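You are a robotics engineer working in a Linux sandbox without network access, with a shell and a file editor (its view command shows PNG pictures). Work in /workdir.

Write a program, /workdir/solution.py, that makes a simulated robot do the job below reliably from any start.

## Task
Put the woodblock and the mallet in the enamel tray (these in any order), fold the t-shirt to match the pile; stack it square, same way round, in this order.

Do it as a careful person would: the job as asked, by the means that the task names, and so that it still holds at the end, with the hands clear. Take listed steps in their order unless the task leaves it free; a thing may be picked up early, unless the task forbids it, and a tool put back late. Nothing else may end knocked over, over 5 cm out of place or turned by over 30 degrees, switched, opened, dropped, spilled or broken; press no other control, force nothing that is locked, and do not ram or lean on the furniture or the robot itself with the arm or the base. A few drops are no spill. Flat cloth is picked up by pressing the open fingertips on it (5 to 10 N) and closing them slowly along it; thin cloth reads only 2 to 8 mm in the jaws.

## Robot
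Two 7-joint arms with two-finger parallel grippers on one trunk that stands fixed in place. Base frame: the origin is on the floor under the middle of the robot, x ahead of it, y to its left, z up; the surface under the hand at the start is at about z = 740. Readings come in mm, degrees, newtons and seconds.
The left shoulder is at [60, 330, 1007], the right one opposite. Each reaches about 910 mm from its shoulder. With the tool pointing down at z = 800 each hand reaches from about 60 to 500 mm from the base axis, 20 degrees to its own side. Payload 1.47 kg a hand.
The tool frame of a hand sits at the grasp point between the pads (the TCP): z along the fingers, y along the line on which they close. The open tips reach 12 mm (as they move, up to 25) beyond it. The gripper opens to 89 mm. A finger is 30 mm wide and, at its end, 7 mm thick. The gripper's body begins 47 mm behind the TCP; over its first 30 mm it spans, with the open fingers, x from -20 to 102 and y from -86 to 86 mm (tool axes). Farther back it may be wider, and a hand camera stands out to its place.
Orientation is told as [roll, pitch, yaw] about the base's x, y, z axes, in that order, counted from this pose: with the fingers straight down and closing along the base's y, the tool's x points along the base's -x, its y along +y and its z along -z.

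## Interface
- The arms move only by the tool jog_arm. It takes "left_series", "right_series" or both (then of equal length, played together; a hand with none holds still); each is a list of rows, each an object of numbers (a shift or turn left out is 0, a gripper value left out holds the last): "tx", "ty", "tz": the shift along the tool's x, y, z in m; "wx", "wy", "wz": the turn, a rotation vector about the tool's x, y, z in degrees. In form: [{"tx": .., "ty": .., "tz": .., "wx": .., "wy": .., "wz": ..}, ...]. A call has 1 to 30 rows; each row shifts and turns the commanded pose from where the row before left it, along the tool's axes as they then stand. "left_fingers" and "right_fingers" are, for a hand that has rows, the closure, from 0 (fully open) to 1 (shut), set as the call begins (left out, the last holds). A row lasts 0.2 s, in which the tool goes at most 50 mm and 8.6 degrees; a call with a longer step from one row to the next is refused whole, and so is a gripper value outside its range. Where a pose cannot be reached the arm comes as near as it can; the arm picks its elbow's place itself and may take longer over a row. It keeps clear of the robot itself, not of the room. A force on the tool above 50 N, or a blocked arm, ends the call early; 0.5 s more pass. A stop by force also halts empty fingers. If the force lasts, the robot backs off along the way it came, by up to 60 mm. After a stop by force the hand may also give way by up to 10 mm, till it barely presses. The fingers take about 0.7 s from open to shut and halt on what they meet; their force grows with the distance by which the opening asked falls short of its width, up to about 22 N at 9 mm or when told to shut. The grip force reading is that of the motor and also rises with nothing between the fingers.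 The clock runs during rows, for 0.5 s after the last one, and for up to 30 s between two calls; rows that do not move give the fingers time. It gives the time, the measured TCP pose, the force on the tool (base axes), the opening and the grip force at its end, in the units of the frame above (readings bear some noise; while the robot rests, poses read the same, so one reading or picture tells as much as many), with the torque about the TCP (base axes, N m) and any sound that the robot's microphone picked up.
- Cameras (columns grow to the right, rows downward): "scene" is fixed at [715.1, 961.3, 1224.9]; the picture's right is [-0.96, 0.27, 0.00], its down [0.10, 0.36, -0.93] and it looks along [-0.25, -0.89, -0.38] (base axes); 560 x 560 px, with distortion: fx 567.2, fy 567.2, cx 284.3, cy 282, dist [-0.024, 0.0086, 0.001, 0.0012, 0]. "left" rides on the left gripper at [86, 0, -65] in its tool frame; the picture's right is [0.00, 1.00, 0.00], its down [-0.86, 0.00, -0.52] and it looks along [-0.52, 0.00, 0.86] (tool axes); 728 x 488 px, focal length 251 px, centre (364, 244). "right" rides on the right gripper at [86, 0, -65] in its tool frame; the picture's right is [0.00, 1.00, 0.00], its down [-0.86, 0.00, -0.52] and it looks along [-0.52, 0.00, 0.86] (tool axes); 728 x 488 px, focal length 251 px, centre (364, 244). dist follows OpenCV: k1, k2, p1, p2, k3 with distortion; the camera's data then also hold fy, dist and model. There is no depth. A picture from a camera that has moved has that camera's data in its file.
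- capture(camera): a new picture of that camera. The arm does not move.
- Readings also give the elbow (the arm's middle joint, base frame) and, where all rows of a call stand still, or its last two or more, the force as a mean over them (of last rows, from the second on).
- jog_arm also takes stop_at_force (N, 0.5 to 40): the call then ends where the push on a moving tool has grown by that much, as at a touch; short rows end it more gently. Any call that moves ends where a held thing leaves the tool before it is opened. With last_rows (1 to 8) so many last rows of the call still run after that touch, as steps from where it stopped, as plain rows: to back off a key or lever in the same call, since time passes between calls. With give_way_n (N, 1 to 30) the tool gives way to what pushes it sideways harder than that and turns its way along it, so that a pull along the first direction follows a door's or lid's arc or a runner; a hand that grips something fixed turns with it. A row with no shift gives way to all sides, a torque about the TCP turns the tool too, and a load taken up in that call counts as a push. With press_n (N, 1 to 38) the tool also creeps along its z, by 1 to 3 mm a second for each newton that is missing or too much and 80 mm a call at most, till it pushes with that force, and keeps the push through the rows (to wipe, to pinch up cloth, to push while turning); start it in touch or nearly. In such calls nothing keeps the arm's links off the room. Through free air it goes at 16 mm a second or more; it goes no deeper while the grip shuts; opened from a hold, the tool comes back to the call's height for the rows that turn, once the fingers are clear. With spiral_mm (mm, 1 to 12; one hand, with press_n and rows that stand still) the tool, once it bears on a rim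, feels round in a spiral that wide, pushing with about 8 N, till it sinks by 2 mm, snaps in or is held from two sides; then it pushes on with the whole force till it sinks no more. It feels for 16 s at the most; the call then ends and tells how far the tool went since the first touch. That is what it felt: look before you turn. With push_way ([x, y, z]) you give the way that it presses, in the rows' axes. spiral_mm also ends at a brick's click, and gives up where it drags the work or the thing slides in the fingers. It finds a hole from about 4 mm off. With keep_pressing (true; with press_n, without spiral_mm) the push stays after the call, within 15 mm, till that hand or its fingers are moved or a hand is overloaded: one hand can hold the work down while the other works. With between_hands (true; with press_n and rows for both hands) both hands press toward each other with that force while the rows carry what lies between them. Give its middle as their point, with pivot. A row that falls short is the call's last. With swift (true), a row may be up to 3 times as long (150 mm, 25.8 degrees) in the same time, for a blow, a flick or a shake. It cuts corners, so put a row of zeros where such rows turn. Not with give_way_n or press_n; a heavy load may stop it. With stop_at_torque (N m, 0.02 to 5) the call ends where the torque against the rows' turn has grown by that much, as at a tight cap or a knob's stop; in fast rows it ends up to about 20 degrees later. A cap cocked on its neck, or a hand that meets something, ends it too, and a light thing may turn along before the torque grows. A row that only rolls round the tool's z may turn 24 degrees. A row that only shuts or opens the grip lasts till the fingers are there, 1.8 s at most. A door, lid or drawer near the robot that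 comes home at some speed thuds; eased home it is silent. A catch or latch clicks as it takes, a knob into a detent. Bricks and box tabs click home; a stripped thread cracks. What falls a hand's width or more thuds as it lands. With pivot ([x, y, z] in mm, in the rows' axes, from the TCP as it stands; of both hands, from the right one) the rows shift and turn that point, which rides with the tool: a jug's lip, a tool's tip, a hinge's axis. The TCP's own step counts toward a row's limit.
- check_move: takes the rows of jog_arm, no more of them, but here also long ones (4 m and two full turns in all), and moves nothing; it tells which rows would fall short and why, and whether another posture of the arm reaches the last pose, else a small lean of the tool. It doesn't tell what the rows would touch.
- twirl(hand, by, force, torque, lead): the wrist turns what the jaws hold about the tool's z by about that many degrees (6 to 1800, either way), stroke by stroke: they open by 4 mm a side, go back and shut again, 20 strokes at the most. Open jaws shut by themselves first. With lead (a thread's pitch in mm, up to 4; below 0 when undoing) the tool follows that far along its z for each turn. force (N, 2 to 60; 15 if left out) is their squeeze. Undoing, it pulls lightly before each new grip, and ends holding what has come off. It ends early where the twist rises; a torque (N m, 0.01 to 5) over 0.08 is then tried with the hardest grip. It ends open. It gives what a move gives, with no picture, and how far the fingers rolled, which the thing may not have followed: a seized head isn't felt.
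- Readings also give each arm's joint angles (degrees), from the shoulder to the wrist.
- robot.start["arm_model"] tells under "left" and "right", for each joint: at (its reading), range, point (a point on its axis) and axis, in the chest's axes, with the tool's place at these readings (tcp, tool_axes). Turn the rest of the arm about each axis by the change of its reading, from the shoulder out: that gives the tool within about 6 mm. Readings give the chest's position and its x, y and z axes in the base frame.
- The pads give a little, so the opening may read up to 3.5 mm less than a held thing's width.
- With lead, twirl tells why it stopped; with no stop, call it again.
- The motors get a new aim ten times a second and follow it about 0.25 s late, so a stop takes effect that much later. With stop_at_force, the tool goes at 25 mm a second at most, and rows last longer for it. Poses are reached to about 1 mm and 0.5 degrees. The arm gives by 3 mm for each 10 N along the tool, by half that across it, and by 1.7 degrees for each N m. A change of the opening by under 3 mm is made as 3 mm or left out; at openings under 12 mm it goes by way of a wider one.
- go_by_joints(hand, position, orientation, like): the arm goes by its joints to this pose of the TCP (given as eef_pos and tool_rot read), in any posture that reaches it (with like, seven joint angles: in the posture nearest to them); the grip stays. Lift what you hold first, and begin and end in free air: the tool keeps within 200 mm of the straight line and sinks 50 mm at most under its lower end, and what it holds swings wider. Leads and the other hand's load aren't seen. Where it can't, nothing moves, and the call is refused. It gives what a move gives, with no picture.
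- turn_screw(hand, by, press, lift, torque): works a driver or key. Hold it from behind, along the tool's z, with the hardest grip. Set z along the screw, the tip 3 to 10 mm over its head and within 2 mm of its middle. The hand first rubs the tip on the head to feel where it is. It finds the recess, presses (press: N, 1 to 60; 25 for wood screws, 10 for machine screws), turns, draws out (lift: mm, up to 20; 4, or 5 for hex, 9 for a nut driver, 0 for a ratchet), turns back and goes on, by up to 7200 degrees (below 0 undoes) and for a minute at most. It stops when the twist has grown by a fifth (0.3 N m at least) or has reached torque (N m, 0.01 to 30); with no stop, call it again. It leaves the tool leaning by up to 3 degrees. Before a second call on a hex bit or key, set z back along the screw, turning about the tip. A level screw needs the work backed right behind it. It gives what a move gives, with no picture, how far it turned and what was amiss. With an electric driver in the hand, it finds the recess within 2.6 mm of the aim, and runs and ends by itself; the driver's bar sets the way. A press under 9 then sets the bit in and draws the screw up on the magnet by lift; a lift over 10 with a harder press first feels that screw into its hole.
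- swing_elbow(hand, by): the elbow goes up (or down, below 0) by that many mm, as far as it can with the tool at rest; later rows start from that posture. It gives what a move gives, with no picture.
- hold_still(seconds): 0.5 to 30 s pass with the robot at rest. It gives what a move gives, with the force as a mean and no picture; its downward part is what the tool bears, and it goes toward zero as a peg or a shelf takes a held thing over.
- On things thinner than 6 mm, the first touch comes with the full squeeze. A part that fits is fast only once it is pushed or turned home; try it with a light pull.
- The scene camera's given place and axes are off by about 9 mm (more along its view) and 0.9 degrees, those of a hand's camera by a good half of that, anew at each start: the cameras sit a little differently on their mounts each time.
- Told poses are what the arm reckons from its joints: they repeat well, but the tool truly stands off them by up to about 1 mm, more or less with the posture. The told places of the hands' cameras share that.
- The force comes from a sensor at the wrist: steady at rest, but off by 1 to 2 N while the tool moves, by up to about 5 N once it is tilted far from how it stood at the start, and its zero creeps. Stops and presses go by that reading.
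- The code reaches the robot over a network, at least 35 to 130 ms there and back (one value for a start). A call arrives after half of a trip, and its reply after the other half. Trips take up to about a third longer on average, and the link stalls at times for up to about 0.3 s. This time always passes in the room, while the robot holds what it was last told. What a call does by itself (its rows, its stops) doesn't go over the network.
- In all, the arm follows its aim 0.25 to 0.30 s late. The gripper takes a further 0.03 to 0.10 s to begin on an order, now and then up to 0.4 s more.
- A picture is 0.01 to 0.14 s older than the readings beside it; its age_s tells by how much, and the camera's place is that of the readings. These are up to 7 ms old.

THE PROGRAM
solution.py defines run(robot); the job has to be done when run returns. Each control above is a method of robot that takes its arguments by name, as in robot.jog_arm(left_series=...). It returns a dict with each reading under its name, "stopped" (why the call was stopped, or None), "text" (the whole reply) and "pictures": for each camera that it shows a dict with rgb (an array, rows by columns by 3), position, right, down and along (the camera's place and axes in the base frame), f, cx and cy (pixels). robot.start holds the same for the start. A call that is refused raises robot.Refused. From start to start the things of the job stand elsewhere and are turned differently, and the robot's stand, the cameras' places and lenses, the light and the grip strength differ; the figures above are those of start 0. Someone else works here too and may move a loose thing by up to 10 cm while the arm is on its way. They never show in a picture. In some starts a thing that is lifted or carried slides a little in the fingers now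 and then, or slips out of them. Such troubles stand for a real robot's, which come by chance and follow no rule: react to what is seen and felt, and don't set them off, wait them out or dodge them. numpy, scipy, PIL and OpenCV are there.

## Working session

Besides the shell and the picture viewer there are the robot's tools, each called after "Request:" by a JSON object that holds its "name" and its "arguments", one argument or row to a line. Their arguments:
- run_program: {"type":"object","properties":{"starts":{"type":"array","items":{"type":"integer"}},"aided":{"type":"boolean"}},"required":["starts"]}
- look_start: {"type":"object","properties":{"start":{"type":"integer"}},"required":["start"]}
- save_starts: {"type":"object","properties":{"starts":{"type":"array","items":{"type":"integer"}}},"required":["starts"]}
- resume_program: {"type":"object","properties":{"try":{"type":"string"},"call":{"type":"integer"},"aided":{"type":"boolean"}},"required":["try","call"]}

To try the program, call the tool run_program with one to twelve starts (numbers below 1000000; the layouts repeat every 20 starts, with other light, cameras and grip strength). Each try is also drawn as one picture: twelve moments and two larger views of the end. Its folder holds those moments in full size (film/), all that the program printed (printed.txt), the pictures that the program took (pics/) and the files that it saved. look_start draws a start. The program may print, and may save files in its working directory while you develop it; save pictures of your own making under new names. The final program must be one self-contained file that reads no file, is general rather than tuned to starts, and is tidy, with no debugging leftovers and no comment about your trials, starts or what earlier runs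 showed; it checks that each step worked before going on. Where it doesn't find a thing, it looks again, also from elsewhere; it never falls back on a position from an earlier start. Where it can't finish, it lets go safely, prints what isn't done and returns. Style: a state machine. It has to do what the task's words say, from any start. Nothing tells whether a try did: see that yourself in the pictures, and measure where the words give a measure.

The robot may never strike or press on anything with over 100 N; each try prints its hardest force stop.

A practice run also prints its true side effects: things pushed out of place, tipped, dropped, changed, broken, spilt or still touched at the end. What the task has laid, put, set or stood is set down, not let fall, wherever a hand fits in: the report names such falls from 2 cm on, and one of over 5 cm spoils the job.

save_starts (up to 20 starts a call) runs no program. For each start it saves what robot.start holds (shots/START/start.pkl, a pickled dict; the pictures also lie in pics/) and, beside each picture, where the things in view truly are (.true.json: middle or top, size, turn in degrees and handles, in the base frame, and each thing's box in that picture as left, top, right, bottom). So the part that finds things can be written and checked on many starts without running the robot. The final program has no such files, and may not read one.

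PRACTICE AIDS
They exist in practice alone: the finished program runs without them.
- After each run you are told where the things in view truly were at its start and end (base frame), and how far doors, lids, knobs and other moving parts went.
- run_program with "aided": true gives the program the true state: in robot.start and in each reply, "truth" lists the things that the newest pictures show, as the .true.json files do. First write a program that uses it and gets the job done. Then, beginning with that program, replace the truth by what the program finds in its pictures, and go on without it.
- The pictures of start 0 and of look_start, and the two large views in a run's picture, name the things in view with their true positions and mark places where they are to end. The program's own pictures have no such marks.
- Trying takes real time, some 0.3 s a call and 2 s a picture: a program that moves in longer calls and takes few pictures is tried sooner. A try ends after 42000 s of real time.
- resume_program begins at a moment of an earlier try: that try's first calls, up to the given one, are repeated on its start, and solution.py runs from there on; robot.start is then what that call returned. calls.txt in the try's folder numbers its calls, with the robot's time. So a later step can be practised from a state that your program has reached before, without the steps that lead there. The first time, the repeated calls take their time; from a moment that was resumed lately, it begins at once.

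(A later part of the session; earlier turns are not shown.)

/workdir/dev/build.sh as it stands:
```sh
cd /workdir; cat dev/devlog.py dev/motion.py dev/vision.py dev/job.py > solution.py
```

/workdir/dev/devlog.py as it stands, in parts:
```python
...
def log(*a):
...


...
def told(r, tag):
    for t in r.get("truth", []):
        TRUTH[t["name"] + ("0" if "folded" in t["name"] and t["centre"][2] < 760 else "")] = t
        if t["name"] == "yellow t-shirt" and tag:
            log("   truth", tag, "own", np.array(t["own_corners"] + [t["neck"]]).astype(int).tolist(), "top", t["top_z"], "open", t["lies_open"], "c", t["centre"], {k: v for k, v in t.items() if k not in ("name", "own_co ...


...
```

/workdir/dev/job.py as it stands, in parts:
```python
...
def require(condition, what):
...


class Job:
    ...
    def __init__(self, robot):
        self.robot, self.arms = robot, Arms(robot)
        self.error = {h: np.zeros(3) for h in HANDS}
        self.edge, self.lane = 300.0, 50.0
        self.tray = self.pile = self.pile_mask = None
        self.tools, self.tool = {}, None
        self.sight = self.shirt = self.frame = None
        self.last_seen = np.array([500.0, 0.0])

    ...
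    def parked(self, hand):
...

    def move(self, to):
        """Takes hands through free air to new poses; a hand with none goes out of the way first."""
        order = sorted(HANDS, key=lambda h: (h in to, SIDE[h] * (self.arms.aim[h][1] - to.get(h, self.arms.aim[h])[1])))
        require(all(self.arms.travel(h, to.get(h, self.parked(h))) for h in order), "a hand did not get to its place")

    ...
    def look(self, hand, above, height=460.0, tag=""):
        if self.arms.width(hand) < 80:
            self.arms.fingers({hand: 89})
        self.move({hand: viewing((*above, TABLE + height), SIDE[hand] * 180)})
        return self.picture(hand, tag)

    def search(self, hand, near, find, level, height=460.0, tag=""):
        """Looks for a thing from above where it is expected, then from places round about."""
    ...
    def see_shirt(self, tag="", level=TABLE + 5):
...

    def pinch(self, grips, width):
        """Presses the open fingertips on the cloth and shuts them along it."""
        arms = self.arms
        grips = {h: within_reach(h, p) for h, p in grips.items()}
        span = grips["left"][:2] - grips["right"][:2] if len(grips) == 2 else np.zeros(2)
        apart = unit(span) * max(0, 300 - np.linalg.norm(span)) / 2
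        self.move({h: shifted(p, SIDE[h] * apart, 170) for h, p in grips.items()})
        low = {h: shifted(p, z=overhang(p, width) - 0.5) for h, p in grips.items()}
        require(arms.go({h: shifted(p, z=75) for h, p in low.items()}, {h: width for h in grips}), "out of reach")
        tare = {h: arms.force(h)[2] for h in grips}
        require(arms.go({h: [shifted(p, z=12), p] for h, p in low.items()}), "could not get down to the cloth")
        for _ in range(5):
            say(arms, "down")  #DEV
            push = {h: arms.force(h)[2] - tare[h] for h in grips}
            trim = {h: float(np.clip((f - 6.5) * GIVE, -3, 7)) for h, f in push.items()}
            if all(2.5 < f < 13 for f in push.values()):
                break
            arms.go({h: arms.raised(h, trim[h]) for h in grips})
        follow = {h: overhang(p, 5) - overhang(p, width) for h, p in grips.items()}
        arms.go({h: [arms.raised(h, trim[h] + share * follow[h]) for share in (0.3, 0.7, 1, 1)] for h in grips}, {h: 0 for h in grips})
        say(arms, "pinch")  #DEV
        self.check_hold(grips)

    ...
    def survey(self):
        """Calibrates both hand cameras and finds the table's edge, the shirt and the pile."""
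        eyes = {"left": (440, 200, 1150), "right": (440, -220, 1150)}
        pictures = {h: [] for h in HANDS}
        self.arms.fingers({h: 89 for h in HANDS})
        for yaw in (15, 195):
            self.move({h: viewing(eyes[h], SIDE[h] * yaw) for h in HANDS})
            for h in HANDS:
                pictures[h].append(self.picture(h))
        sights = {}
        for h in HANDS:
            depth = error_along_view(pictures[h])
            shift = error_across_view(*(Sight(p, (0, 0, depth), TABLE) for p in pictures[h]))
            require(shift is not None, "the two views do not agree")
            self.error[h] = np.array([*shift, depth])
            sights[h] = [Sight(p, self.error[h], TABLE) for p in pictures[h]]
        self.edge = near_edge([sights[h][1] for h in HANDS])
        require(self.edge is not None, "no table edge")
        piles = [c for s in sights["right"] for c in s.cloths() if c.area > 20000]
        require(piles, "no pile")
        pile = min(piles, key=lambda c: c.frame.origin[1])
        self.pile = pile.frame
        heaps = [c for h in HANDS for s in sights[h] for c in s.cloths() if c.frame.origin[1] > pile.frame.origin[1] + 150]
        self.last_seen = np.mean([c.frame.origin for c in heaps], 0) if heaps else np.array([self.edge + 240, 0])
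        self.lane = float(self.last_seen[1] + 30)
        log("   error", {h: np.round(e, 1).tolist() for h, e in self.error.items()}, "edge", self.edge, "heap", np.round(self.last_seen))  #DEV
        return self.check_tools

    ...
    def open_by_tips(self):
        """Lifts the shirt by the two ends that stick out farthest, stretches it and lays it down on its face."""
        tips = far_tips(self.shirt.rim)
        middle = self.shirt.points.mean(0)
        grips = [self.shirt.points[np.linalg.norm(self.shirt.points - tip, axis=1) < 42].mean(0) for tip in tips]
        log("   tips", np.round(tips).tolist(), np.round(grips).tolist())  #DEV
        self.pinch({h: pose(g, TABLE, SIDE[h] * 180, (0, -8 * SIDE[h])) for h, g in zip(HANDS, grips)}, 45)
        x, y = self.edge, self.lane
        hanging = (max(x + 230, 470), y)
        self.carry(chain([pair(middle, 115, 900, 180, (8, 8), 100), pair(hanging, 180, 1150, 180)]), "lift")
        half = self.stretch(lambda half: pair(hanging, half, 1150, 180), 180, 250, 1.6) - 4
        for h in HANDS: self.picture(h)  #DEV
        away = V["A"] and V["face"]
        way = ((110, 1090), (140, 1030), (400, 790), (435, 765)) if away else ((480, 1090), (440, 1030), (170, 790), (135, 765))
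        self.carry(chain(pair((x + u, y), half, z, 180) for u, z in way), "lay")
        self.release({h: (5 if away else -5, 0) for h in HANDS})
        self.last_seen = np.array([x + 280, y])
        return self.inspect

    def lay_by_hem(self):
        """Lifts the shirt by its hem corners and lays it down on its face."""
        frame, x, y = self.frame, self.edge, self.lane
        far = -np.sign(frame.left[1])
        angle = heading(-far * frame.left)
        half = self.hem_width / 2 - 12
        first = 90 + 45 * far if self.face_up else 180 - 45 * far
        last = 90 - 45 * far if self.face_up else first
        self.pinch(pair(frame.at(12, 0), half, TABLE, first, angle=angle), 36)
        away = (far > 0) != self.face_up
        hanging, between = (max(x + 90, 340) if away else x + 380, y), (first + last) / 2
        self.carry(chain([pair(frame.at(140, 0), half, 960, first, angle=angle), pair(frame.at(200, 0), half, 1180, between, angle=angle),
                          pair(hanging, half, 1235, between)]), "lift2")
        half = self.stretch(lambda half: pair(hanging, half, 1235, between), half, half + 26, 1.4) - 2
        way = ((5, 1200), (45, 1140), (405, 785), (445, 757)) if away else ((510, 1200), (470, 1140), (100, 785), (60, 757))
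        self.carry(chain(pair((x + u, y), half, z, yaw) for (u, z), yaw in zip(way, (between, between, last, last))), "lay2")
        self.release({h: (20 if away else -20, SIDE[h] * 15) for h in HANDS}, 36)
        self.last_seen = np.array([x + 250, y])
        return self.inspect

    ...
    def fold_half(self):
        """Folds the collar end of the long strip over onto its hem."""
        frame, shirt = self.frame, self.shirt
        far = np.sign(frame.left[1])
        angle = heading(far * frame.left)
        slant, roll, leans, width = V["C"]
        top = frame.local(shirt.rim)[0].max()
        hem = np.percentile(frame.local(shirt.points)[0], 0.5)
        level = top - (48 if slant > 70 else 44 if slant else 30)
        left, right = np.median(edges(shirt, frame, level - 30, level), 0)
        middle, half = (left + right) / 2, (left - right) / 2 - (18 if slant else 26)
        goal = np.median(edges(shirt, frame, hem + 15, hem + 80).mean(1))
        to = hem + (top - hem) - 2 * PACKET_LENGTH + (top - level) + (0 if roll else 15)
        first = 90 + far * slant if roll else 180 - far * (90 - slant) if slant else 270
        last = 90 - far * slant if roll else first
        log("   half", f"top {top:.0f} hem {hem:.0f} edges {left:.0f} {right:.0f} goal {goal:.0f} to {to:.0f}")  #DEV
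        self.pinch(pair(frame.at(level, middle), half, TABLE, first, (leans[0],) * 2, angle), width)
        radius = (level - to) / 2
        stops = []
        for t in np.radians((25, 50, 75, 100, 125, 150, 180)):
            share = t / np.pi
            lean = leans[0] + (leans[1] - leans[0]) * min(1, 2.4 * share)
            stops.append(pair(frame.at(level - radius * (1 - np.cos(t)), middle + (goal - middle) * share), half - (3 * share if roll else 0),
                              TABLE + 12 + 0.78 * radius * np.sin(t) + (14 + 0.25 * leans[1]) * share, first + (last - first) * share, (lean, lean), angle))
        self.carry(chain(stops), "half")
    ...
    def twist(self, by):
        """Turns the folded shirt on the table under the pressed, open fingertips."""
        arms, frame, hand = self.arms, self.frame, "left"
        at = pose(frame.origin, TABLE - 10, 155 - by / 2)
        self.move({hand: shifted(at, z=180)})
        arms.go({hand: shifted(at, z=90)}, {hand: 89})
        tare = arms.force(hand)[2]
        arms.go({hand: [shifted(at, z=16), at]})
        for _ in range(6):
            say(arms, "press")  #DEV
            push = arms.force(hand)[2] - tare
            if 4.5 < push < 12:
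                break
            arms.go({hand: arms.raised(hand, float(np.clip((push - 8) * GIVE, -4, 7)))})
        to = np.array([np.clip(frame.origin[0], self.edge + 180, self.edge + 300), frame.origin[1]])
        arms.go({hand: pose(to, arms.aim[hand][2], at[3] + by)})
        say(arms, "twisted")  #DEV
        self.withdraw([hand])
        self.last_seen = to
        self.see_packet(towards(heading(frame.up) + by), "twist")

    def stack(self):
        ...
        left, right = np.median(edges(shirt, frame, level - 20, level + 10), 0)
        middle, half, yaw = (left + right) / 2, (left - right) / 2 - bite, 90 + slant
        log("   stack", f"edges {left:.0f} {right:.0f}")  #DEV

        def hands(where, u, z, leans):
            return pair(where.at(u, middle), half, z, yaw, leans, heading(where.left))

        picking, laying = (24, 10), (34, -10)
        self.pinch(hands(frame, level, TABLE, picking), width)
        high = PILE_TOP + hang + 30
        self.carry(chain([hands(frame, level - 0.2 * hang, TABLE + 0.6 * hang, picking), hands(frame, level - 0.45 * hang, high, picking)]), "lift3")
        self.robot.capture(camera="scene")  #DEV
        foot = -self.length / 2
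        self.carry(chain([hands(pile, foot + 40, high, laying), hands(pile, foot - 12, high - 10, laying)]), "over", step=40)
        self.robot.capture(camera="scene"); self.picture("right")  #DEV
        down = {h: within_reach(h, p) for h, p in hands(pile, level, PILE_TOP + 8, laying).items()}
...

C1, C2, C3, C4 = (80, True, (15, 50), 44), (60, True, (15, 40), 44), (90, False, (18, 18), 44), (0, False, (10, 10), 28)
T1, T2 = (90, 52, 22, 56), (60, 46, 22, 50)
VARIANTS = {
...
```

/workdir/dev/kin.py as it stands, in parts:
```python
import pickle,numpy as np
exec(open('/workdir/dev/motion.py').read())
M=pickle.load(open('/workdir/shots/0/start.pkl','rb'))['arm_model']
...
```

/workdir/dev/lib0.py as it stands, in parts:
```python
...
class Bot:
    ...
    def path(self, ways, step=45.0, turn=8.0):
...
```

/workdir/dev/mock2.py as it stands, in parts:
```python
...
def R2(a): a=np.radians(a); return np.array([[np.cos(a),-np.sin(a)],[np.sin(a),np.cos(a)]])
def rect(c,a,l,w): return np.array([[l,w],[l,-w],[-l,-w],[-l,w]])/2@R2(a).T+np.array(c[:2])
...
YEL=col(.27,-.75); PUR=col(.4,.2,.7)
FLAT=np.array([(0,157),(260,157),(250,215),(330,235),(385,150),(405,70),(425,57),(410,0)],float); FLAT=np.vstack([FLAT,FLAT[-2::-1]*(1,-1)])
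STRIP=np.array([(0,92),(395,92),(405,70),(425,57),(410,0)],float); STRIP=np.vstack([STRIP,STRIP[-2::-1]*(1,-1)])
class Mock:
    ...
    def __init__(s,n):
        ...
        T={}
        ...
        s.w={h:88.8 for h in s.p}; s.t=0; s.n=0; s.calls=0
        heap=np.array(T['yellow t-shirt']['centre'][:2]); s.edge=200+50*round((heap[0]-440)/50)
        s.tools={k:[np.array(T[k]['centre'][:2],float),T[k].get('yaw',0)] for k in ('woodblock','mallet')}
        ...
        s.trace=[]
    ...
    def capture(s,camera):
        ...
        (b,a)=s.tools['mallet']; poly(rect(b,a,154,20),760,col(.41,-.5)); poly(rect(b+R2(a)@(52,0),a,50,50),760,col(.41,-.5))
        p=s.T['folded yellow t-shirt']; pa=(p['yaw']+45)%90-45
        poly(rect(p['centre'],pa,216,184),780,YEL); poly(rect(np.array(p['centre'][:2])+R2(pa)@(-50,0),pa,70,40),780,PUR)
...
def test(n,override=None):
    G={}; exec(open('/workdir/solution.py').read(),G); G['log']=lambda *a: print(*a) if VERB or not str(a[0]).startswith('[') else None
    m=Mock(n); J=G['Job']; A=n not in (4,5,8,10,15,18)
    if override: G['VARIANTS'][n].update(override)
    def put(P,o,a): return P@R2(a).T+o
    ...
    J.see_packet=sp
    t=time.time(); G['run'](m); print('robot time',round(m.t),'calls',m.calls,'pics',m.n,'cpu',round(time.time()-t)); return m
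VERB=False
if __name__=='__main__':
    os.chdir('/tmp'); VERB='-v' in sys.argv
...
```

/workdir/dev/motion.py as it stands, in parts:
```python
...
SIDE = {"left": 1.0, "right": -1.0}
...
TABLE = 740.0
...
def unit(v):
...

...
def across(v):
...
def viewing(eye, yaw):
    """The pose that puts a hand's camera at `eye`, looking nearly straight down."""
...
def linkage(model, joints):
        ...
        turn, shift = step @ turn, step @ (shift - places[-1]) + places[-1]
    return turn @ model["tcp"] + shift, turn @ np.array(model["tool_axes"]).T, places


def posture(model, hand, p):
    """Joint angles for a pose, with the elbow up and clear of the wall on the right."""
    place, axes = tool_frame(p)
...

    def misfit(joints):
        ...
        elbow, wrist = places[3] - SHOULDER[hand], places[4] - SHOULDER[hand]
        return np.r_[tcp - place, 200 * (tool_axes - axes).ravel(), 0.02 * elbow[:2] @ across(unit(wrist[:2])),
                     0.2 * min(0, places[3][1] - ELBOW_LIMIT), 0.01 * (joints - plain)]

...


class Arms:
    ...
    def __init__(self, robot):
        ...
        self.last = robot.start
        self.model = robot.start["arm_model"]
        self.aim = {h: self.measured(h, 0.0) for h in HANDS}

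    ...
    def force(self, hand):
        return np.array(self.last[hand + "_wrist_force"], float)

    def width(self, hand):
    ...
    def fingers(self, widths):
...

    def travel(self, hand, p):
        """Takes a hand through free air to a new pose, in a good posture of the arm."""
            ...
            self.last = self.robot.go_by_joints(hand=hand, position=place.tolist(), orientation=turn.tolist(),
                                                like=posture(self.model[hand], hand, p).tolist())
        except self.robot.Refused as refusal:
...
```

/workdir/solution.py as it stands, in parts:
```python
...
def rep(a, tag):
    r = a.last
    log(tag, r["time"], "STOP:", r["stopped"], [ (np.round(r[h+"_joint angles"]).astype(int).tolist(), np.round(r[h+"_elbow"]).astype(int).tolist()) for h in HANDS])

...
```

```bash
cd /workdir && cat > dev/mock3.py <<'E'
"""Scripted flat world + simulated arms: catches Python errors, reach, wall and arm-arm clearance."""
import sys; sys.path.insert(0,'/workdir/dev')
from mock2 import *
import mock2
MO={}; exec(open('/workdir/dev/motion.py').read(),MO); linkage=MO['linkage']
def fk(m,q):
    R=np.eye(3); t=np.array([0,0,1007.]); P=[];A=[]
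    for a,p,ax,x in zip(m['at'],m['point'],m['axis'],q):
        p=R@p+t; ax=R@ax; ax=ax/np.linalg.norm(ax); P.append(p); A.append(ax)
        r=cv2.Rodrigues(ax*np.radians(x-a))[0]; R=r@R; t=r@(t-p)+p
    return R@m['tcp']+t, R@np.array(m['tool_axes']).T, np.array(P), np.array(A)
def seg(a,b,r,n=5): return [(*(a+(b-a)*t),r) for t in np.linspace(0,1,n)]
class Mock3(Mock):
    def __init__(s,n):
        try: super().__init__(n)
        except KeyError: raise
        if 'folded yellow t-shirt' not in s.T: s.T['folded yellow t-shirt']=dict(name='folded yellow t-shirt',centre=[520,-455,771],yaw=5)
        s.q={h:np.array(s.start[h+'_joint angles'],float) for h in s.p}; s.m=s.start['arm_model']
        hy=s.T['yellow t-shirt']['centre'][1]-(26 if n in (4,5,8,10,15,18) else 0); s.wall=hy-575
        s.state='';s.worst={}; s.stop=None
    def note(s,k,v,info=''):
        d=s.worst.setdefault(s.state,{})
        if k not in d or v<d[k][0]: d[k]=(v,info)
    def body(s,h):
        p,R,P,A=fk(s.m[h],s.q[h]); x,y,z=R.T; tip=p+25*z; sg=1 if h=='left' else -1
        out=A[3]*np.sign(A[3]@s.ax0[h]) if False else A[3]*s.sgn[h]
        arm=seg(P[1],P[3],60)+seg(P[3],P[3]+90*out,60,3)+seg(P[3],P[4],50,7)+seg(P[4],P[6],50,3)
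        w=s.w[h]/2+14
        grip=seg(P[6],tip-110*z,45,4)+seg(tip-92*z-w*y,tip-92*z+w*y,26)+seg(tip-130*z-30*y,tip-130*z+30*y,36,3)
        cam=seg(p+86*x-70*z-28*y,p+86*x-70*z+28*y,20,3)
        fing=seg(tip-10*z+s.w[h]/2*y,tip-60*z+w*y,12,3)+seg(tip-10*z-s.w[h]/2*y,tip-60*z-w*y,12,3)
        return np.array(arm),np.array(grip+cam),np.array(fing)
    @property
    def sgn(s):
        return {h:np.sign(s.m[h]['axis'][3][1])*(1 if h=='left' else -1) for h in s.p}
    def audit(s):
        B={h:s.body(h) for h in s.p}; a,b=(np.vstack(B[h]) for h in s.p)
        d=np.linalg.norm(a[:,None,:3]-b[:,:3],axis=2)-a[:,None,3]-b[:,3]
        info=lambda h: np.round(s.p[h]).astype(int).tolist()
        s.note('gap',d.min(),(np.unravel_index(d.argmin(),d.shape),info('left'),info('right')))
        s.note('wall',(b[:,1]-b[:,3]).min()-s.wall,(int((b[:,1]-b[:,3]).argmin()),info('right')))
        s.note('elbow',fk(s.m['right'],s.q['right'])[2][3][1]+365,info('right'))
        for h in s.p:
            s.note('table',(B[h][1][:,2]-B[h][1][:,3]).min()-740,(h,info(h)))
            lim=np.array(s.m[h]['range']); mg=np.minimum(s.q[h]-lim[:,0],lim[:,1]-s.q[h]); s.note('joint',mg.min(),(h,int(mg.argmin())+1,info(h)))
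    def step(s,h):
        lim=np.array(s.m[h]['range']); q=s.q[h]
        for _ in range(4):
            p,R,P,A=fk(s.m[h],q); J=np.vstack([np.cross(A,p-P).T/1000,A.T]); e=np.r_[(s.p[h]-p)/1000,cv2.Rodrigues(s.R[h]@R.T)[0].ravel()]
            q=np.clip(q+np.degrees(J.T@np.linalg.solve(J@J.T+1e-5*np.eye(6),e)),lim[:,0],lim[:,1])
        s.q[h]=q; p,R,P,A=fk(s.m[h],q)
        s.note('short',-np.linalg.norm(p-s.p[h])-np.degrees(np.linalg.norm(cv2.Rodrigues(s.R[h]@R.T)[0])),(h,np.round(s.p[h]).tolist()))
        s.note('j4',q[3]-22,(h,np.round(s.p[h]).tolist()))
    def jog_arm(s,**k):
        n0=len(s.trace); r=super().jog_arm(**k); new=s.trace[n0:]
        by={h:[t for t in new if t[1]==h] for h in s.p}
        for i in range(max(map(len,by.values()))):
            for h in s.p:
                if by[h]: s.p[h],s.R[h]=by[h][i][2],by[h][i][3]; s.step(h)
            s.audit()
        return r
    def go_by_joints(s,hand,position,orientation,like):
        q0=s.q[hand].copy(); s.calls+=1
        for t in np.linspace(0,1,7)[1:]:
            s.q[hand]=q0+(np.array(like)-q0)*t; s.p[hand]=fk(s.m[hand],s.q[hand])[0]; st=s.state; s.state+='/J'; s.audit(); s.state=st
        s.p[hand]=np.array(position); s.R[hand]=Rot.from_euler('xyz',orientation,degrees=True).as_matrix()@D; s.step(hand)
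        s.t+=3; return s.reply()
    def check_move(s,**k): return {'text':'every row is in reach'}
    def reply(s):
        r=super().reply()
        for h in s.p:
            z=s.R[h][:,2]; tilt=np.abs(s.R[h][2]); w=s.w[h]
            low=s.p[h][2]+25*z[2]-(tilt[0]*15+tilt[1]*(w/2+5)-tilt[2]*(55-np.sqrt(55**2-max(0,w/2-8)**2)))
            r[h+'_wrist_force']=[0,0,max(0,(744-low)*1.2)]
            if hasattr(s,'q'): r[h+'_elbow']=fk(s.m[h],s.q[h])[2][3].tolist()
        return r
LIM=dict(gap=25,wall=15,elbow=20,table=15,joint=6,short=-2,j4=0)
def test(n,override=None):
    G={}; exec(open('/workdir/solution.py').read(),G); G['log']=lambda *a: print(*a) if VERB or str(a[0]).startswith('MISHAP') else None
    m=Mock3(n); J=G['Job']; A=n not in (4,5,8,10,15,18)
    if override: G['VARIANTS'][n]=dict(G['VARIANTS'].get(n,G['VARIANTS'][0]),**{k:G.get(v,v) if isinstance(v,str) else v for k,v in override.items()})
    V=G['V']
    def put(P,o,a): return P@R2(a).T+o
    def wrap(name,fn=None):
        if not hasattr(J,name): return
        old=getattr(J,name)
        def new(self,*a,**k):
            m.state=name; r=old(self,*a,**k)
            if fn: fn(self)
            return r
        new.__name__=name; setattr(J,name,new)
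    SP=FLAT*(0.75,1)
    def s1(j):
        if A and V.get('face',1): m.shirt=[(put(SP,(m.edge+130,j.lane),3),YEL)]
        else: m.shirt=[(put(SP,(m.edge+450,j.lane),183),YEL)]+([(rect((m.edge+200,j.lane),0,90,40),PUR)] if A else [])
    def s2(j): m.fr=((m.edge+50,j.lane),2) if A else ((m.edge+455,j.lane),181); m.shirt=[(put(FLAT,*m.fr),YEL)]
    def s3(j): m.shirt=[(put(STRIP,*m.fr),YEL)]
    for name,fn in dict(survey=None,check_tools=None,put_away=None,choose_lane=None,inspect=None,open_by_tips=s1,lay_by_hem=s2,fold_sides=s3,fold_half=None,stack=None).items(): wrap(name,fn)
    old=J.see_packet
    def sp(self,way,tag):
        m.shirt=[(rect(self.last_seen,np.degrees(np.arctan2(way[1],way[0])),220,184),YEL),(rect(self.last_seen-50*way,np.degrees(np.arctan2(way[1],way[0])),70,40),PUR)]; return old(self,way,tag)
    J.see_packet=sp
    t=time.time(); G['run'](m); print(n,{k:v for k,v in V.items() if k in 'side face A'},'robot time',round(m.t),'calls',m.calls,'pics',m.n,'cpu',round(time.time()-t))
    for st,d in m.worst.items():
        for k,(v,info) in d.items():
            if v<LIM[k]: print('    ',st,k,round(v),str(info).replace('np.int64',''))
    return m
VERB='-v' in sys.argv
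if __name__=='__main__':
    os.chdir('/tmp'); ov=dict(a.split('=') for a in sys.argv[1:] if '=' in a)
    for n in sys.argv[1:]:
        if n.isdigit(): test(int(n),ov)
E
sh dev/build.sh && time python3 dev/mock3.py 0 -v 2>&1 | grep -v '^\[' | cut -c1-220
```

```text
layout 0 {'face': 1, 'side': 'a', 'C': (80, True, (15, 50), 44), 'T': (90, 52, 22, 56), 'A': True}
== survey
   error {'left': [-3.9, -3.1, 0.0], 'right': [-4.3, -3.2, 0.0]} edge 302.0 heap [539. -94.]
== check_tools
   tray [502. 377.] -10 {'name': 'tray', 'top': [502.0, 377.0, 744.0], 'size': [144.0, 234.0], 'yaw': -100.0} {'woodblock': ([383.0, 152.0], np.False_), 'mallet': ([619.0, 209.0], np.False_)}
== put_away
   tool woodblock [381. 151.] 123 [[381.0, 151.0, 765.0], -57.0]
== check_tools
   tray [502. 377.] -10 {'name': 'tray', 'top': [502.0, 377.0, 744.0], 'size': [144.0, 234.0], 'yaw': -100.0} {'woodblock': ([464.0, 417.0], np.True_), 'mallet': ([618.0, 209.0], np.False_)}
== put_away
   tool mallet [620. 209.] -90 [[620.0, 209.0, 760.0], -90.0]
== check_tools
   tray [502. 377.] -10 {'name': 'tray', 'top': [502.0, 377.0, 744.0], 'size': [144.0, 234.0], 'yaw': -100.0} {'woodblock': ([464.0, 417.0], np.True_), 'mallet': ([497.0, 345.0], np.True_)}
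== choose_lane
   truth pile own [[615, -86, 741], [543, -96, 741], [487, 8, 741], [592, -168, 741], [453, -69, 745]] top 849.0 open 0.21 c [538.0, -93.0, 771.0] {'corners': [[438.0, -47.0, 742.0], [608.0, -188.0, 747.0], [639.0, -142.
   pile [ 540. -437.] 9 220x188 [[540.0, -437.0, 771.0], -81.0]
   lane 21 -65 21
== inspect
   truth inspect own [[615, -86, 741], [543, -96, 741], [487, 8, 741], [592, -168, 741], [453, -69, 745]] top 849.0 open 0.21 c [538.0, -93.0, 771.0] {'corners': [[438.0, -47.0, 742.0], [608.0, -188.0, 747.0], [639.0, -1
   shirt area 48612 print 0 None
== open_by_tips
   tips [[590.0, 68.0], [486.0, -254.0]] [[576.0, 48.0], [500.0, -234.0]]
== inspect
   truth inspect own [[615, -86, 741], [543, -96, 741], [487, 8, 741], [592, -168, 741], [453, -69, 745]] top 849.0 open 0.21 c [538.0, -93.0, 771.0] {'corners': [[438.0, -47.0, 742.0], [608.0, -188.0, 747.0], [639.0, -1
   shirt area 106796 print 0 (array([431.,  20.]), 3, 312, 318)
== lay_by_hem
== inspect
   truth inspect own [[615, -86, 741], [543, -96, 741], [487, 8, 741], [592, -168, 741], [453, -69, 745]] top 849.0 open 0.21 c [538.0, -93.0, 771.0] {'corners': [[438.0, -47.0, 742.0], [608.0, -188.0, 747.0], [639.0, -1
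   shirt area 142060 print 0 (array([352.,  20.]), 2, 312, 422)
== fold_sides
   truth corner own [[615, -86, 741], [543, -96, 741], [487, 8, 741], [592, -168, 741], [453, -69, 745]] top 849.0 open 0.21 c [538.0, -93.0, 771.0] {'corners': [[438.0, -47.0, 742.0], [608.0, -188.0, 747.0], [639.0, -14
   collar [422.   1.] edges [[158, -158], [159, -158], [157, -157], [157, -159], [158, -159], [158, -158], [220, -222], [231, -232], [205, -203], [129, -127]]
   frame [352.  20.] 2.4 L 423
   truth sleeve own [[615, -86, 741], [543, -96, 741], [487, 8, 741], [592, -168, 741], [453, -69, 745]] top 849.0 open 0.21 c [538.0, -93.0, 771.0] {'corners': [[438.0, -47.0, 742.0], [608.0, -188.0, 747.0], [639.0, -14
   collar [422.  -1.] edges [[158, -158], [159, -158], [157, -158], [157, -157], [157, -159], [157, -159], [220, -223], [230, -233], [206, -206], [126, -126]]
   frame [351.  20.] 2.3 L 423
   truth corner own [[615, -86, 741], [543, -96, 741], [487, 8, 741], [592, -168, 741], [453, -69, 745]] top 849.0 open 0.21 c [538.0, -93.0, 771.0] {'corners': [[438.0, -47.0, 742.0], [608.0, -188.0, 747.0], [639.0, -14
   collar [423.   1.] edges [[158, -158], [159, -158], [157, -157], [157, -157], [158, -159], [156, -158], [218, -222], [229, -232], [205, -203], [129, -125]]
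   frame [352.  21.] 2.3 L 422
   truth sleeve own [[615, -86, 741], [543, -96, 741], [487, 8, 741], [592, -168, 741], [453, -69, 745]] top 849.0 open 0.21 c [538.0, -93.0, 771.0] {'corners': [[438.0, -47.0, 742.0], [608.0, -188.0, 747.0], [639.0, -14
   collar [422.  -1.] edges [[157, -159], [158, -159], [156, -158], [156, -158], [157, -160], [157, -159], [219, -223], [230, -233], [204, -206], [120, -126]]
   frame [352.  20.] 2.3 L 422
== fold_half
   half top 422 hem -0 edges 197 -195 goal 0 to 30
   truth half own [[615, -86, 741], [543, -96, 741], [487, 8, 741], [592, -168, 741], [453, -69, 745]] top 849.0 open 0.21 c [538.0, -93.0, 771.0] {'corners': [[438.0, -47.0, 742.0], [608.0, -188.0, 747.0], [639.0, -142.
   packet [447.  24.] -178 218x183 fill 0.98
== stack
   truth twist own [[615, -86, 741], [543, -96, 741], [487, 8, 741], [592, -168, 741], [453, -69, 745]] top 849.0 open 0.21 c [538.0, -93.0, 771.0] {'corners': [[438.0, -47.0, 742.0], [608.0, -188.0, 747.0], [639.0, -142
   packet [481.  24.] 0 216x182 fill 1.00
   truth pile own [[615, -86, 741], [543, -96, 741], [487, 8, 741], [592, -168, 741], [453, -69, 745]] top 849.0 open 0.21 c [538.0, -93.0, 771.0] {'corners': [[438.0, -47.0, 742.0], [608.0, -188.0, 747.0], [639.0, -142.
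   pile [ 540. -437.] 9 220x188 [[540.0, -437.0, 771.0], -81.0]
   stack edges 91 -91
   truth end own [[615, -86, 741], [543, -96, 741], [487, 8, 741], [592, -168, 741], [453, -69, 745]] top 849.0 open 0.21 c [538.0, -93.0, 771.0] {'corners': [[438.0, -47.0, 742.0], [608.0, -188.0, 747.0], [639.0, -142.0
0 {'face': 1, 'side': 'a', 'A': True} robot time 296 calls 139 pics 45 cpu 12
     survey elbow -123 [396, -240, 1090]
     survey/J elbow -123 [396, -240, 1090]
     open_by_tips elbow -51 [500, -238, 765]
     lay_by_hem elbow -3 [662, -150, 1066]
     fold_half/J elbow -159 [368, -206, 876]
     fold_half/J joint 0 ('left', 7, [364, 245, 946])
     fold_half short -57 ('left', [375.0, 216.0, 795.0])
     fold_half wall -9 (7, [381, -203, 865])
     fold_half elbow -195 [381, -203, 865]
     fold_half joint 0 ('left', 7, [423, 219, 877])
     stack/J elbow 17 [548, -456, 985]
     stack elbow -58 [432, -520, 989]
real	0m12.971s
user	0m13.637s
sys	0m0.296s
```

```bash
cd /workdir && python3 - <<'E'
s=open('dev/mock3.py').read()
s=s.replace("[2][3][1]+365,info","[2][3][1]-s.wall-153,info")
s=s.replace("""            m.state=name; r=old""","""            m.state=name
            if name=='fold_half': self.see_shirt()
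            r=old""")
open('dev/mock3.py','w').write(s)
s=open('dev/devlog.py').read()
a=s.index('            log("   truth"'); b=s.index('\n',a)
s=s[:a]+'''            log("   truth", tag, "own", str(np.array(t["own_corners"] + [t["neck"]]).astype(int).tolist()).replace(", ", ","), "top", t["top_z"], "open", t["lies_open"], "rect", str(np.array(t["corners"])[:, :2].astype(int).tolist()).replace(", ", ","))'''+s[b:]
open('dev/devlog.py','w').write(s)
E
sh dev/build.sh && (python3 dev/mock3.py 0 1 3 6 7 9 > /tmp/m1.txt 2>&1 & python3 dev/mock3.py 11 12 4 5 8 10 > /tmp/m2.txt 2>&1; wait; cat /tmp/m1.txt /tmp/m2.txt | cut -c1-170)
```

```text
0 {'face': 1, 'side': 'a', 'A': True} robot time 296 calls 139 pics 47 cpu 15
     fold_half/J elbow 2 [369, -161, 873]
     fold_half short -55 ('left', [379.0, 112.0, 795.0])
     fold_half wall -3 (7, [379, -148, 946])
     fold_half elbow -37 [379, -148, 946]
     fold_half joint 0 ('left', 7, [414, 114, 867])
1 {'face': 0, 'side': 'two', 'A': True} robot time 268 calls 123 pics 41 cpu 12
     survey elbow 11 [437, -153, 1022]
     inspect/J elbow 11 [378, -166, 909]
     inspect wall 4 (7, [380, -155, 955])
     inspect elbow -20 [380, -155, 955]
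     open_by_tips wall 4 (7, [380, -155, 955])
     open_by_tips elbow -20 [380, -155, 955]
     lay_by_hem joint 6 ('left', 4, [290, 273, 786])
     fold_half/J joint 0 ('left', 7, [316, 261, 946])
     fold_half short -60 ('left', [318.0, 212.0, 799.0])
     fold_half joint 0 ('left', 7, [377, 185, 877])
     stack/J wall -33 (7, [484, -483, 955])
     stack/J elbow -45 [463, -463, 978]
     stack wall -69 (7, [339, -447, 938])
     stack elbow -91 [339, -447, 938]
3 {'face': 1, 'side': 'b', 'A': True} robot time 294 calls 139 pics 47 cpu 12
     survey/J elbow 13 [437, -211, 1089]
     inspect joint 0 ('right', 1, [290, -52, 955])
     open_by_tips elbow 1 [480, -73, 845]
     lay_by_hem short -4 ('right', [290.0, -52.0, 886.0])
     lay_by_hem joint 0 ('right', 1, [290, -52, 852])
     fold_half/J joint 2 ('left', 7, [312, 297, 949])
     fold_half short -30 ('left', [325.0, 219.0, 795.0])
     fold_half joint 0 ('left', 7, [341, 220, 838])
     stack/J elbow 20 [493, -326, 1003]
     stack gap 19 (((32), (30)), [395, -40, 1002], [410, -186, 1005])
     stack wall -31 (7, [356, -372, 995])
     stack elbow -36 [356, -372, 995]
6 {'face': 1, 'side': 'two', 'A': True} robot time 265 calls 123 pics 41 cpu 14
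     survey/J elbow 13 [437, -211, 1089]
     lay_by_hem short -48 ('left', [240.0, 282.0, 786.0])
     lay_by_hem joint 0 ('left', 4, [240, 282, 786])
     fold_sides short -16 ('left', [270.0, 12.0, 810.0])
     fold_sides joint 5 ('left', 4, [267, 91, 782])
     fold_half short -27 ('left', [275.0, 189.0, 795.0])
     fold_half joint 0 ('left', 7, [291, 190, 838])
     stack/J wall 1 (26, [455, -445, 955])
     stack wall 1 (26, [455, -445, 955])
     stack elbow 12 [455, -445, 820]
7 {'face': 0, 'side': 'a', 'A': True} robot time 289 calls 139 pics 47 cpu 13
     survey elbow 16 [439, -149, 1021]
     inspect elbow 19 [240, -82, 955]
     lay_by_hem short -48 ('left', [240.0, 282.0, 786.0])
     lay_by_hem elbow 19 [240, -82, 955]
     lay_by_hem joint 0 ('left', 4, [240, 282, 786])
     fold_sides joint 3 ('left', 4, [267, 247, 763])
     fold_half joint 5 ('left', 4, [283, 214, 798])
9 {'face': 0, 'side': 'b', 'A': True} robot time 293 calls 139 pics 47 cpu 12
     fold_half/J wall -10 (7, [372, -130, 875])
     fold_half/J elbow -33 [372, -130, 875]
     fold_half/J joint 0 ('left', 7, [366, 223, 946])
     fold_half short -55 ('left', [379.0, 146.0, 795.0])
     fold_half wall -43 (7, [380, -115, 946])
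     fold_half elbow -76 [380, -115, 946]
     fold_half joint 0 ('left', 7, [427, 148, 877])
     stack gap 19 (((32), (30)), [425, -167, 1002], [427, -314, 1005])
11 {'face': 1, 'side': 'a', 'A': True} robot time 289 calls 139 pics 47 cpu 14
     survey/J elbow 12 [437, -211, 1089]
     put_away joint 4 ('left', 4, [283, 291, 792])
     lay_by_hem short -62 ('left', [240.0, 320.0, 786.0])
     lay_by_hem joint 0 ('left', 4, [260, 305, 782])
     fold_sides short -4 ('right', [278.0, -9.0, 807.0])
     fold_sides joint 0 ('left', 4, [267, 285, 763])
     fold_half/J elbow -1 [289, -34, 969]
     fold_half short -20 ('left', [237.0, 208.0, 797.0])
     fold_half elbow -24 [246, -17, 955]
     fold_half joint 0 ('left', 4, [237, 208, 797])
     stack/J wall -143 (7, [420, -348, 1009])
     stack/J elbow -182 [450, -352, 955]
     stack wall -174 (7, [282, -328, 954])
     stack elbow -225 [282, -328, 954]
12 {'face': 1, 'side': 'two', 'A': True} robot time 263 calls 123 pics 41 cpu 12
     survey/J elbow 12 [437, -211, 1089]
     inspect/J wall 15 (7, [326, -53, 984])
     inspect/J elbow -21 [326, -53, 984]
     inspect elbow -28 [290, -32, 955]
     open_by_tips elbow 1 [480, -73, 845]
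     lay_by_hem elbow -28 [290, -32, 955]
     lay_by_hem joint 4 ('left', 4, [290, 332, 786])
     fold_sides short -10 ('left', [316.0, 140.0, 815.0])
     stack/J elbow 14 [454, -302, 1007]
     stack gap 21 (((32), (30)), [377, -32, 1002], [385, -181, 1005])
     stack wall -40 (7, [316, -335, 995])
     stack elbow -47 [316, -335, 995]
4 {'face': 1, 'side': 'two', 'A': False} robot time 245 calls 114 pics 38 cpu 11
     fold_sides/J gap -11 (((32), (12)), [474, -156, 1025], [737, -176, 935])
     fold_half/J joint 3 ('right', 7, [382, -192, 935])
     fold_half joint 2 ('right', 7, [385, -119, 783])
5 {'face': 1, 'side': 'a', 'A': False} robot time 274 calls 130 pics 44 cpu 13
     survey elbow -7 [433, -166, 1068]
     fold_half elbow 6 [407, 6, 914]
     stack gap 21 (((32), (30)), [381, -116, 1003], [387, -265, 1007])
8 {'face': 1, 'side': 'b', 'A': False} robot time 276 calls 130 pics 44 cpu 15
     fold_half/J joint 3 ('right', 7, [282, -166, 934])
     fold_half joint 0 ('right', 7, [281, -92, 781])
10 {'face': 1, 'side': 'b', 'A': False} robot time 270 calls 130 pics 44 cpu 12
     survey/J elbow 12 [437, -211, 1089]
     lay_by_hem elbow 10 [275, -51, 1195]
     stack wall 0 (7, [349, -422, 990])
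     stack elbow -5 [349, -422, 990]
```

```bash
cd /workdir && python3 - <<'E'
import re
s=open('dev/job.py').read()
s=s.replace('''        if self.arms.width(hand) < 80:
            self.arms.fingers({hand: 89})
        self.move({hand: viewing((*above, TABLE + height), SIDE[hand] * 180)})
''','''        self.move({hand: viewing((*above, TABLE + height), SIDE[hand] * 180)})
        if self.arms.width(hand) < 80:
            self.arms.fingers({hand: 89})
''')
s=s.replace("x, y = self.edge, self.lane\n        hanging = (max(x + 230, 470), y)","x, y = self.near, self.lane\n        hanging = (x + 220, y)")
s=s.replace("frame, x, y = self.frame, self.edge, self.lane","frame, x, y = self.frame, self.near, self.lane")
s=s.replace("self.edge, self.lane = 300.0, 50.0","self.edge, self.near, self.lane = 300.0, 300.0, 50.0")
s=s.replace('''        require(self.edge is not None, "no table edge")
''','''        require(self.edge is not None, "no table edge")
        self.near = max(self.edge, 265.0)
''')
s=s.replace("np.clip(frame.origin[0], self.edge + 180, self.edge + 300)","np.clip(frame.origin[0], self.near + 180, self.near + 280)")
open('dev/job.py','w').write(s)
s=open('dev/mock3.py').read()
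s=s.replace("m.edge+","j.near+").replace("elbow=20","elbow=-999").replace("wall=15","wall=25")
s=s.replace("""            s.audit()
        return r""","""            s.audit()
        if TRACE and s.state==TRACE: print('   ',[(np.round(s.p[h]).astype(int).tolist(),np.round(s.q[h]).astype(int).tolist(),np.round(fk(s.m[h],s.q[h])[2][3]).astype(int).tolist()) for h in s.p])
        return r""")
s=s.replace("VERB='-v' in sys.argv","VERB='-v' in sys.argv; TRACE=next((a[1:] for a in sys.argv if a[0]=='@'),None)")
open('dev/mock3.py','w').write(s)
E
sh dev/build.sh && python3 dev/mock3.py 11 @stack | sed 's/, /,/g' | cut -c1-170;  python3 dev/mock3.py 9 @fold_half | sed 's/, /,/g' | cut -c1-170
```

```text
    [([411,146,845],[28,-3,0,142,0,40,-86],[95,312,1302]),([450,-182,1025],[-28,-17,43,120,12,73,11],[34,-276,1299])]
    [([411,146,755],[28,12,0,144,0,24,-86],[158,279,1283]),([450,-182,1025],[-28,-17,43,120,12,73,11],[34,-276,1299])]
    [([411,146,751],[28,12,0,144,0,23,-86],[161,277,1282]),([450,-182,1025],[-28,-17,43,120,12,73,11],[34,-276,1299])]
    [([411,146,750],[28,13,0,144,0,23,-86],[162,277,1281]),([450,-182,1025],[-28,-17,43,120,12,73,11],[34,-276,1299])]
    [([445,146,750],[57,19,-30,137,21,27,74],[158,226,1268]),([450,-182,1025],[-28,-17,43,120,12,73,11],[34,-276,1299])]
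    [([445,146,955],[66,-10,-39,127,-7,61,95],[87,351,1303]),([450,-182,1025],[-28,-17,43,120,12,73,11],[34,-276,1299])]
    [([450,458,1025],[-18,-13,0,121,0,72,-18],[46,325,1304]),([357,-268,1053],[-11,-53,17,147,14,68,-1],[-136,-276,1224])]
    [([501,225,847],[-1,7,6,132,34,44,-21],[148,326,1291]),([501,73,841],[38,28,3,103,9,43,34],[204,-215,1241])]
    [([501,225,772],[-1,18,7,133,41,34,-29],[198,326,1270]),([501,73,766],[38,36,3,104,10,34,32],[228,-197,1214])]
    [([501,225,765],[-1,19,8,132,41,33,-30],[204,326,1268]),([501,73,765],[38,36,3,104,10,34,32],[228,-197,1213])]
    [([427,225,997],[-2,-20,5,135,28,67,-9],[9,324,1300]),([427,73,999],[42,8,4,104,7,61,42],[127,-266,1290])]
    [([280,-181,985],[21,-1,43,126,35,28,35],[79,284,1301]),([275,-329,989],[24,-55,-9,154,-17,84,23],[-128,-421,1219])]
    [([456,-187,822],[21,38,32,107,21,18,22],[251,228,1212]),([451,-335,816],[25,2,-22,144,-16,37,18],[119,-324,1299])]
    [([456,-169,892],[17,28,34,109,22,26,24],[219,252,1246]),([450,-353,886],[25,-9,-23,140,-18,50,15],[72,-347,1304])]
    [([461,-43,951],[-5,7,41,122,38,40,6],[137,302,1293]),([450,-353,955],[25,-15,-22,133,-17,63,14],[43,-359,1303])]
    [([450,458,1025],[-18,-13,0,121,0,72,-18],[46,325,1304]),([357,-268,1053],[-11,-53,17,147,14,68,-1],[-136,-276,1224])]
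11 {'face': 1,'side': 'a','A': True} robot time 289 calls 139 pics 47 cpu 12
     survey/J wall 17 (7,[437,-211,1089])
     put_away joint 4 ('left',4,[283,291,792])
     inspect/J wall 18 (7,[338,-65,980])
     lay_by_hem wall 18 (7,[305,-44,955])
     stack/J wall 7 (7,[435,-335,979])
     stack wall -48 (7,[275,-329,989])
    [([725,148,844],[10,49,2,67,15,62,-4],[312,285,1159]),([728,-16,846],[20,54,2,60,16,55,1],[311,-236,1136])]
    [([725,148,769],[10,55,3,69,15,54,-6],[326,283,1132]),([729,-16,771],[20,61,3,59,16,50,0],[324,-231,1101])]
    [([725,148,766],[10,55,3,69,15,54,-6],[327,283,1130]),([729,-16,767],[20,62,3,59,16,49,0],[325,-230,1099])]
    [([381,146,795],[-44,10,53,152,77,43,-175],[146,356,1291]),([388,-37,795],[-53,52,74,152,14,1,-175],[246,-491,1174])]
    [([370,175,865],[-105,48,99,162,6,27,-175],[56,548,1210]),([379,-67,865],[-75,47,92,157,10,13,-168],[167,-520,1210])]
    [([369,223,946],[-124,53,116,157,5,48,-168],[-26,539,1200]),([380,-115,946],[-100,48,113,155,8,33,-162],[73,-541,1217])]
    [([385,59,1113],[46,-20,0,118,-13,71,49],[23,368,1300]),([450,-267,1025],[-30,-20,34,124,11,73,-1],[24,-276,1297])]
9 {'face': 0,'side': 'b','A': True} robot time 293 calls 139 pics 47 cpu 13
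     fold_half/J wall -10 (7,[372,-130,875])
     fold_half short -55 ('left',[381.0,146.0,795.0])
     fold_half wall -43 (7,[380,-115,946])
     fold_half joint 0 ('left',7,[429,148,877])
     stack gap 19 (((32),(30)),[425,-165,1002],[427,-312,1005])
```

```bash
cd /workdir && python3 - <<'E'
s=open('dev/motion.py').read()
s=s.replace('def posture(model, hand, p):\n    """Joint angles for a pose, with the elbow up and clear of the wall on the right."""','def posture(model, hand, p, swing):\n    """Joint angles for a pose, with the elbow up, `swing` to the left, and clear of the wall on the right."""')
s=s.replace("0.02 * elbow[:2] @ across(unit(wrist[:2])),","0.04 * (elbow[:2] @ across(unit(wrist[:2])) - swing),")
s=s.replace("def travel(self, hand, p):","def travel(self, hand, p, swing=0.0):").replace("posture(self.model[hand], hand, p)","posture(self.model[hand], hand, p, swing)")
open('dev/motion.py','w').write(s)
s=open('dev/job.py').read()
s=s.replace("def move(self, to):","def move(self, to, swing=40.0):")
s=s.replace("self.arms.travel(h, to.get(h, self.parked(h))) for h","self.arms.travel(h, to.get(h, self.parked(h)), swing * (h == \"right\")) for h")
s=s.replace("def pinch(self, grips, width):","def pinch(self, grips, width, swing=40.0):").replace("170) for h, p in grips.items()})","170) for h, p in grips.items()}, swing)")
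s=s.replace('''        slant, roll, leans, width = V["C"]''','''        slant, roll, leans, width = V["C"]
        slant = min(slant, 70) if roll and far < 0 else slant''')
s=s.replace("last = 90 - far * slant if roll else first","last = first - far * roll")
s=s.replace("(leans[0],) * 2, angle), width)","(leans[0],) * 2, angle), width, 130.0 if far > 0 else 40.0)")
s=s.replace("self.pinch(hands(frame, level, TABLE, picking), width)","self.pinch(hands(frame, level, TABLE, picking), width, 130.0)")
s=s.replace("(80, True, (15, 50), 44), (60, True, (15, 40), 44), (90, False, (18, 18), 44), (0, False, (10, 10), 28)","(90, 135, (15, 42), 44), (55, 95, (15, 32), 44), (90, 0, (18, 18), 44), (0, 0, (10, 10), 28)")
s=s.replace("(60, 46, 22, 50)","(65, 46, 22, 50)")
open('dev/job.py','w').write(s)
E
sh dev/build.sh && (python3 dev/mock3.py 0 1 3 6 7 9 > /tmp/m1.txt 2>&1 & python3 dev/mock3.py 11 12 4 5 8 10 > /tmp/m2.txt 2>&1; wait; cat /tmp/m1.txt /tmp/m2.txt | cut -c1-170)
```

```text
0 {'face': 1, 'side': 'a', 'A': True} robot time 295 calls 139 pics 47 cpu 16
     fold_half short -12 ('left', [370.0, 139.0, 799.0])
     fold_half joint 0 ('left', 7, [387, 110, 811])
1 {'face': 0, 'side': 'two', 'A': True} robot time 267 calls 123 pics 41 cpu 13
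     open_by_tips wall -5 (7, [395, -155, 955])
     fold_half/J joint 5 ('left', 7, [331, 258, 949])
     fold_half short -16 ('left', [333.0, 209.0, 799.0])
     fold_half joint 0 ('left', 7, [351, 180, 811])
     stack/J wall 17 (7, [433, -399, 931])
     stack wall 7 (7, [484, -483, 820])
3 {'face': 1, 'side': 'b', 'A': True} robot time 293 calls 139 pics 47 cpu 15
     survey/J wall 17 (7, [438, -211, 1088])
     open_by_tips wall 20 (7, [465, -80, 805])
     fold_half gap 22 (((32), (30)), [675, 226, 836], [680, 59, 836])
     fold_half joint 0 ('left', 7, [340, 216, 795])
     stack/J wall -46 (7, [466, -302, 1013])
     stack wall -57 (7, [538, -359, 820])
6 {'face': 1, 'side': 'two', 'A': True} robot time 264 calls 123 pics 41 cpu 12
     survey/J wall 17 (7, [438, -211, 1088])
     fold_sides short -4 ('left', [333.0, 91.0, 815.0])
     fold_half gap 20 (((32), (30)), [676, 196, 836], [684, 31, 836])
     fold_half joint 1 ('left', 7, [329, 215, 799])
     stack/J wall -34 (7, [393, -335, 950])
     stack wall 6 (7, [455, -443, 820])
7 {'face': 0, 'side': 'a', 'A': True} robot time 289 calls 139 pics 47 cpu 13
     stack wall -6 (7, [514, -403, 820])
9 {'face': 0, 'side': 'b', 'A': True} robot time 292 calls 139 pics 47 cpu 13
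     fold_half/J joint 5 ('left', 7, [369, 221, 949])
     fold_half short -13 ('left', [370.0, 173.0, 799.0])
     fold_half joint 0 ('left', 7, [387, 144, 811])
     stack wall 18 (7, [533, -515, 820])
11 {'face': 1, 'side': 'a', 'A': True} robot time 289 calls 139 pics 47 cpu 14
     survey/J wall 17 (7, [438, -211, 1088])
     put_away joint 4 ('left', 4, [283, 291, 792])
     inspect/J wall -40 (7, [343, -77, 1013])
     open_by_tips short -5 ('right', [502.0, -108.0, 965.0])
     lay_by_hem wall -18 (7, [305, -44, 955])
     stack/J wall -69 (7, [431, -334, 983])
     stack wall -67 (7, [450, -353, 955])
12 {'face': 1, 'side': 'two', 'A': True} robot time 263 calls 123 pics 41 cpu 13
     survey/J wall 17 (7, [438, -211, 1088])
     inspect/J wall -14 (7, [342, -60, 1002])
     open_by_tips wall 20 (7, [465, -80, 805])
     lay_by_hem wall 1 (7, [305, -32, 955])
     fold_sides/J gap 21 (((32), (2)), [91, -168, 1013], [450, -170, 1025])
     fold_sides/J joint 0 ('left', 1, [326, 138, 953])
     fold_sides short -619 ('left', [333.0, 140.0, 815.0])
     fold_sides joint 0 ('left', 1, [333, 140, 815])
     stack/J wall -62 (7, [448, -298, 1011])
     stack wall -56 (7, [499, -335, 820])
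4 {'face': 1, 'side': 'two', 'A': False} robot time 244 calls 114 pics 38 cpu 13
     fold_sides/J gap -25 (((17), (11)), [469, -191, 994], [739, -176, 935])
     fold_sides gap 12 (((16), (10)), [449, -251, 903], [739, -176, 903])
     stack gap -13 (((11), (4)), [382, -373, 951], [372, -519, 955])
5 {'face': 1, 'side': 'a', 'A': False} robot time 273 calls 130 pics 44 cpu 13
     survey wall 18 (7, [433, -166, 1068])
     open_by_tips short -3 ('right', [395.0, -146.0, 827.0])
     fold_half gap 19 (((30), (32)), [347, 176, 802], [351, 11, 802])
8 {'face': 1, 'side': 'b', 'A': False} robot time 275 calls 130 pics 44 cpu 12
     stack gap 17 (((16), (11)), [264, -350, 987], [279, -496, 991])
10 {'face': 1, 'side': 'b', 'A': False} robot time 270 calls 130 pics 44 cpu 12
     survey/J wall 17 (7, [438, -211, 1088])
     stack/J wall -4 (7, [421, -293, 968])
```

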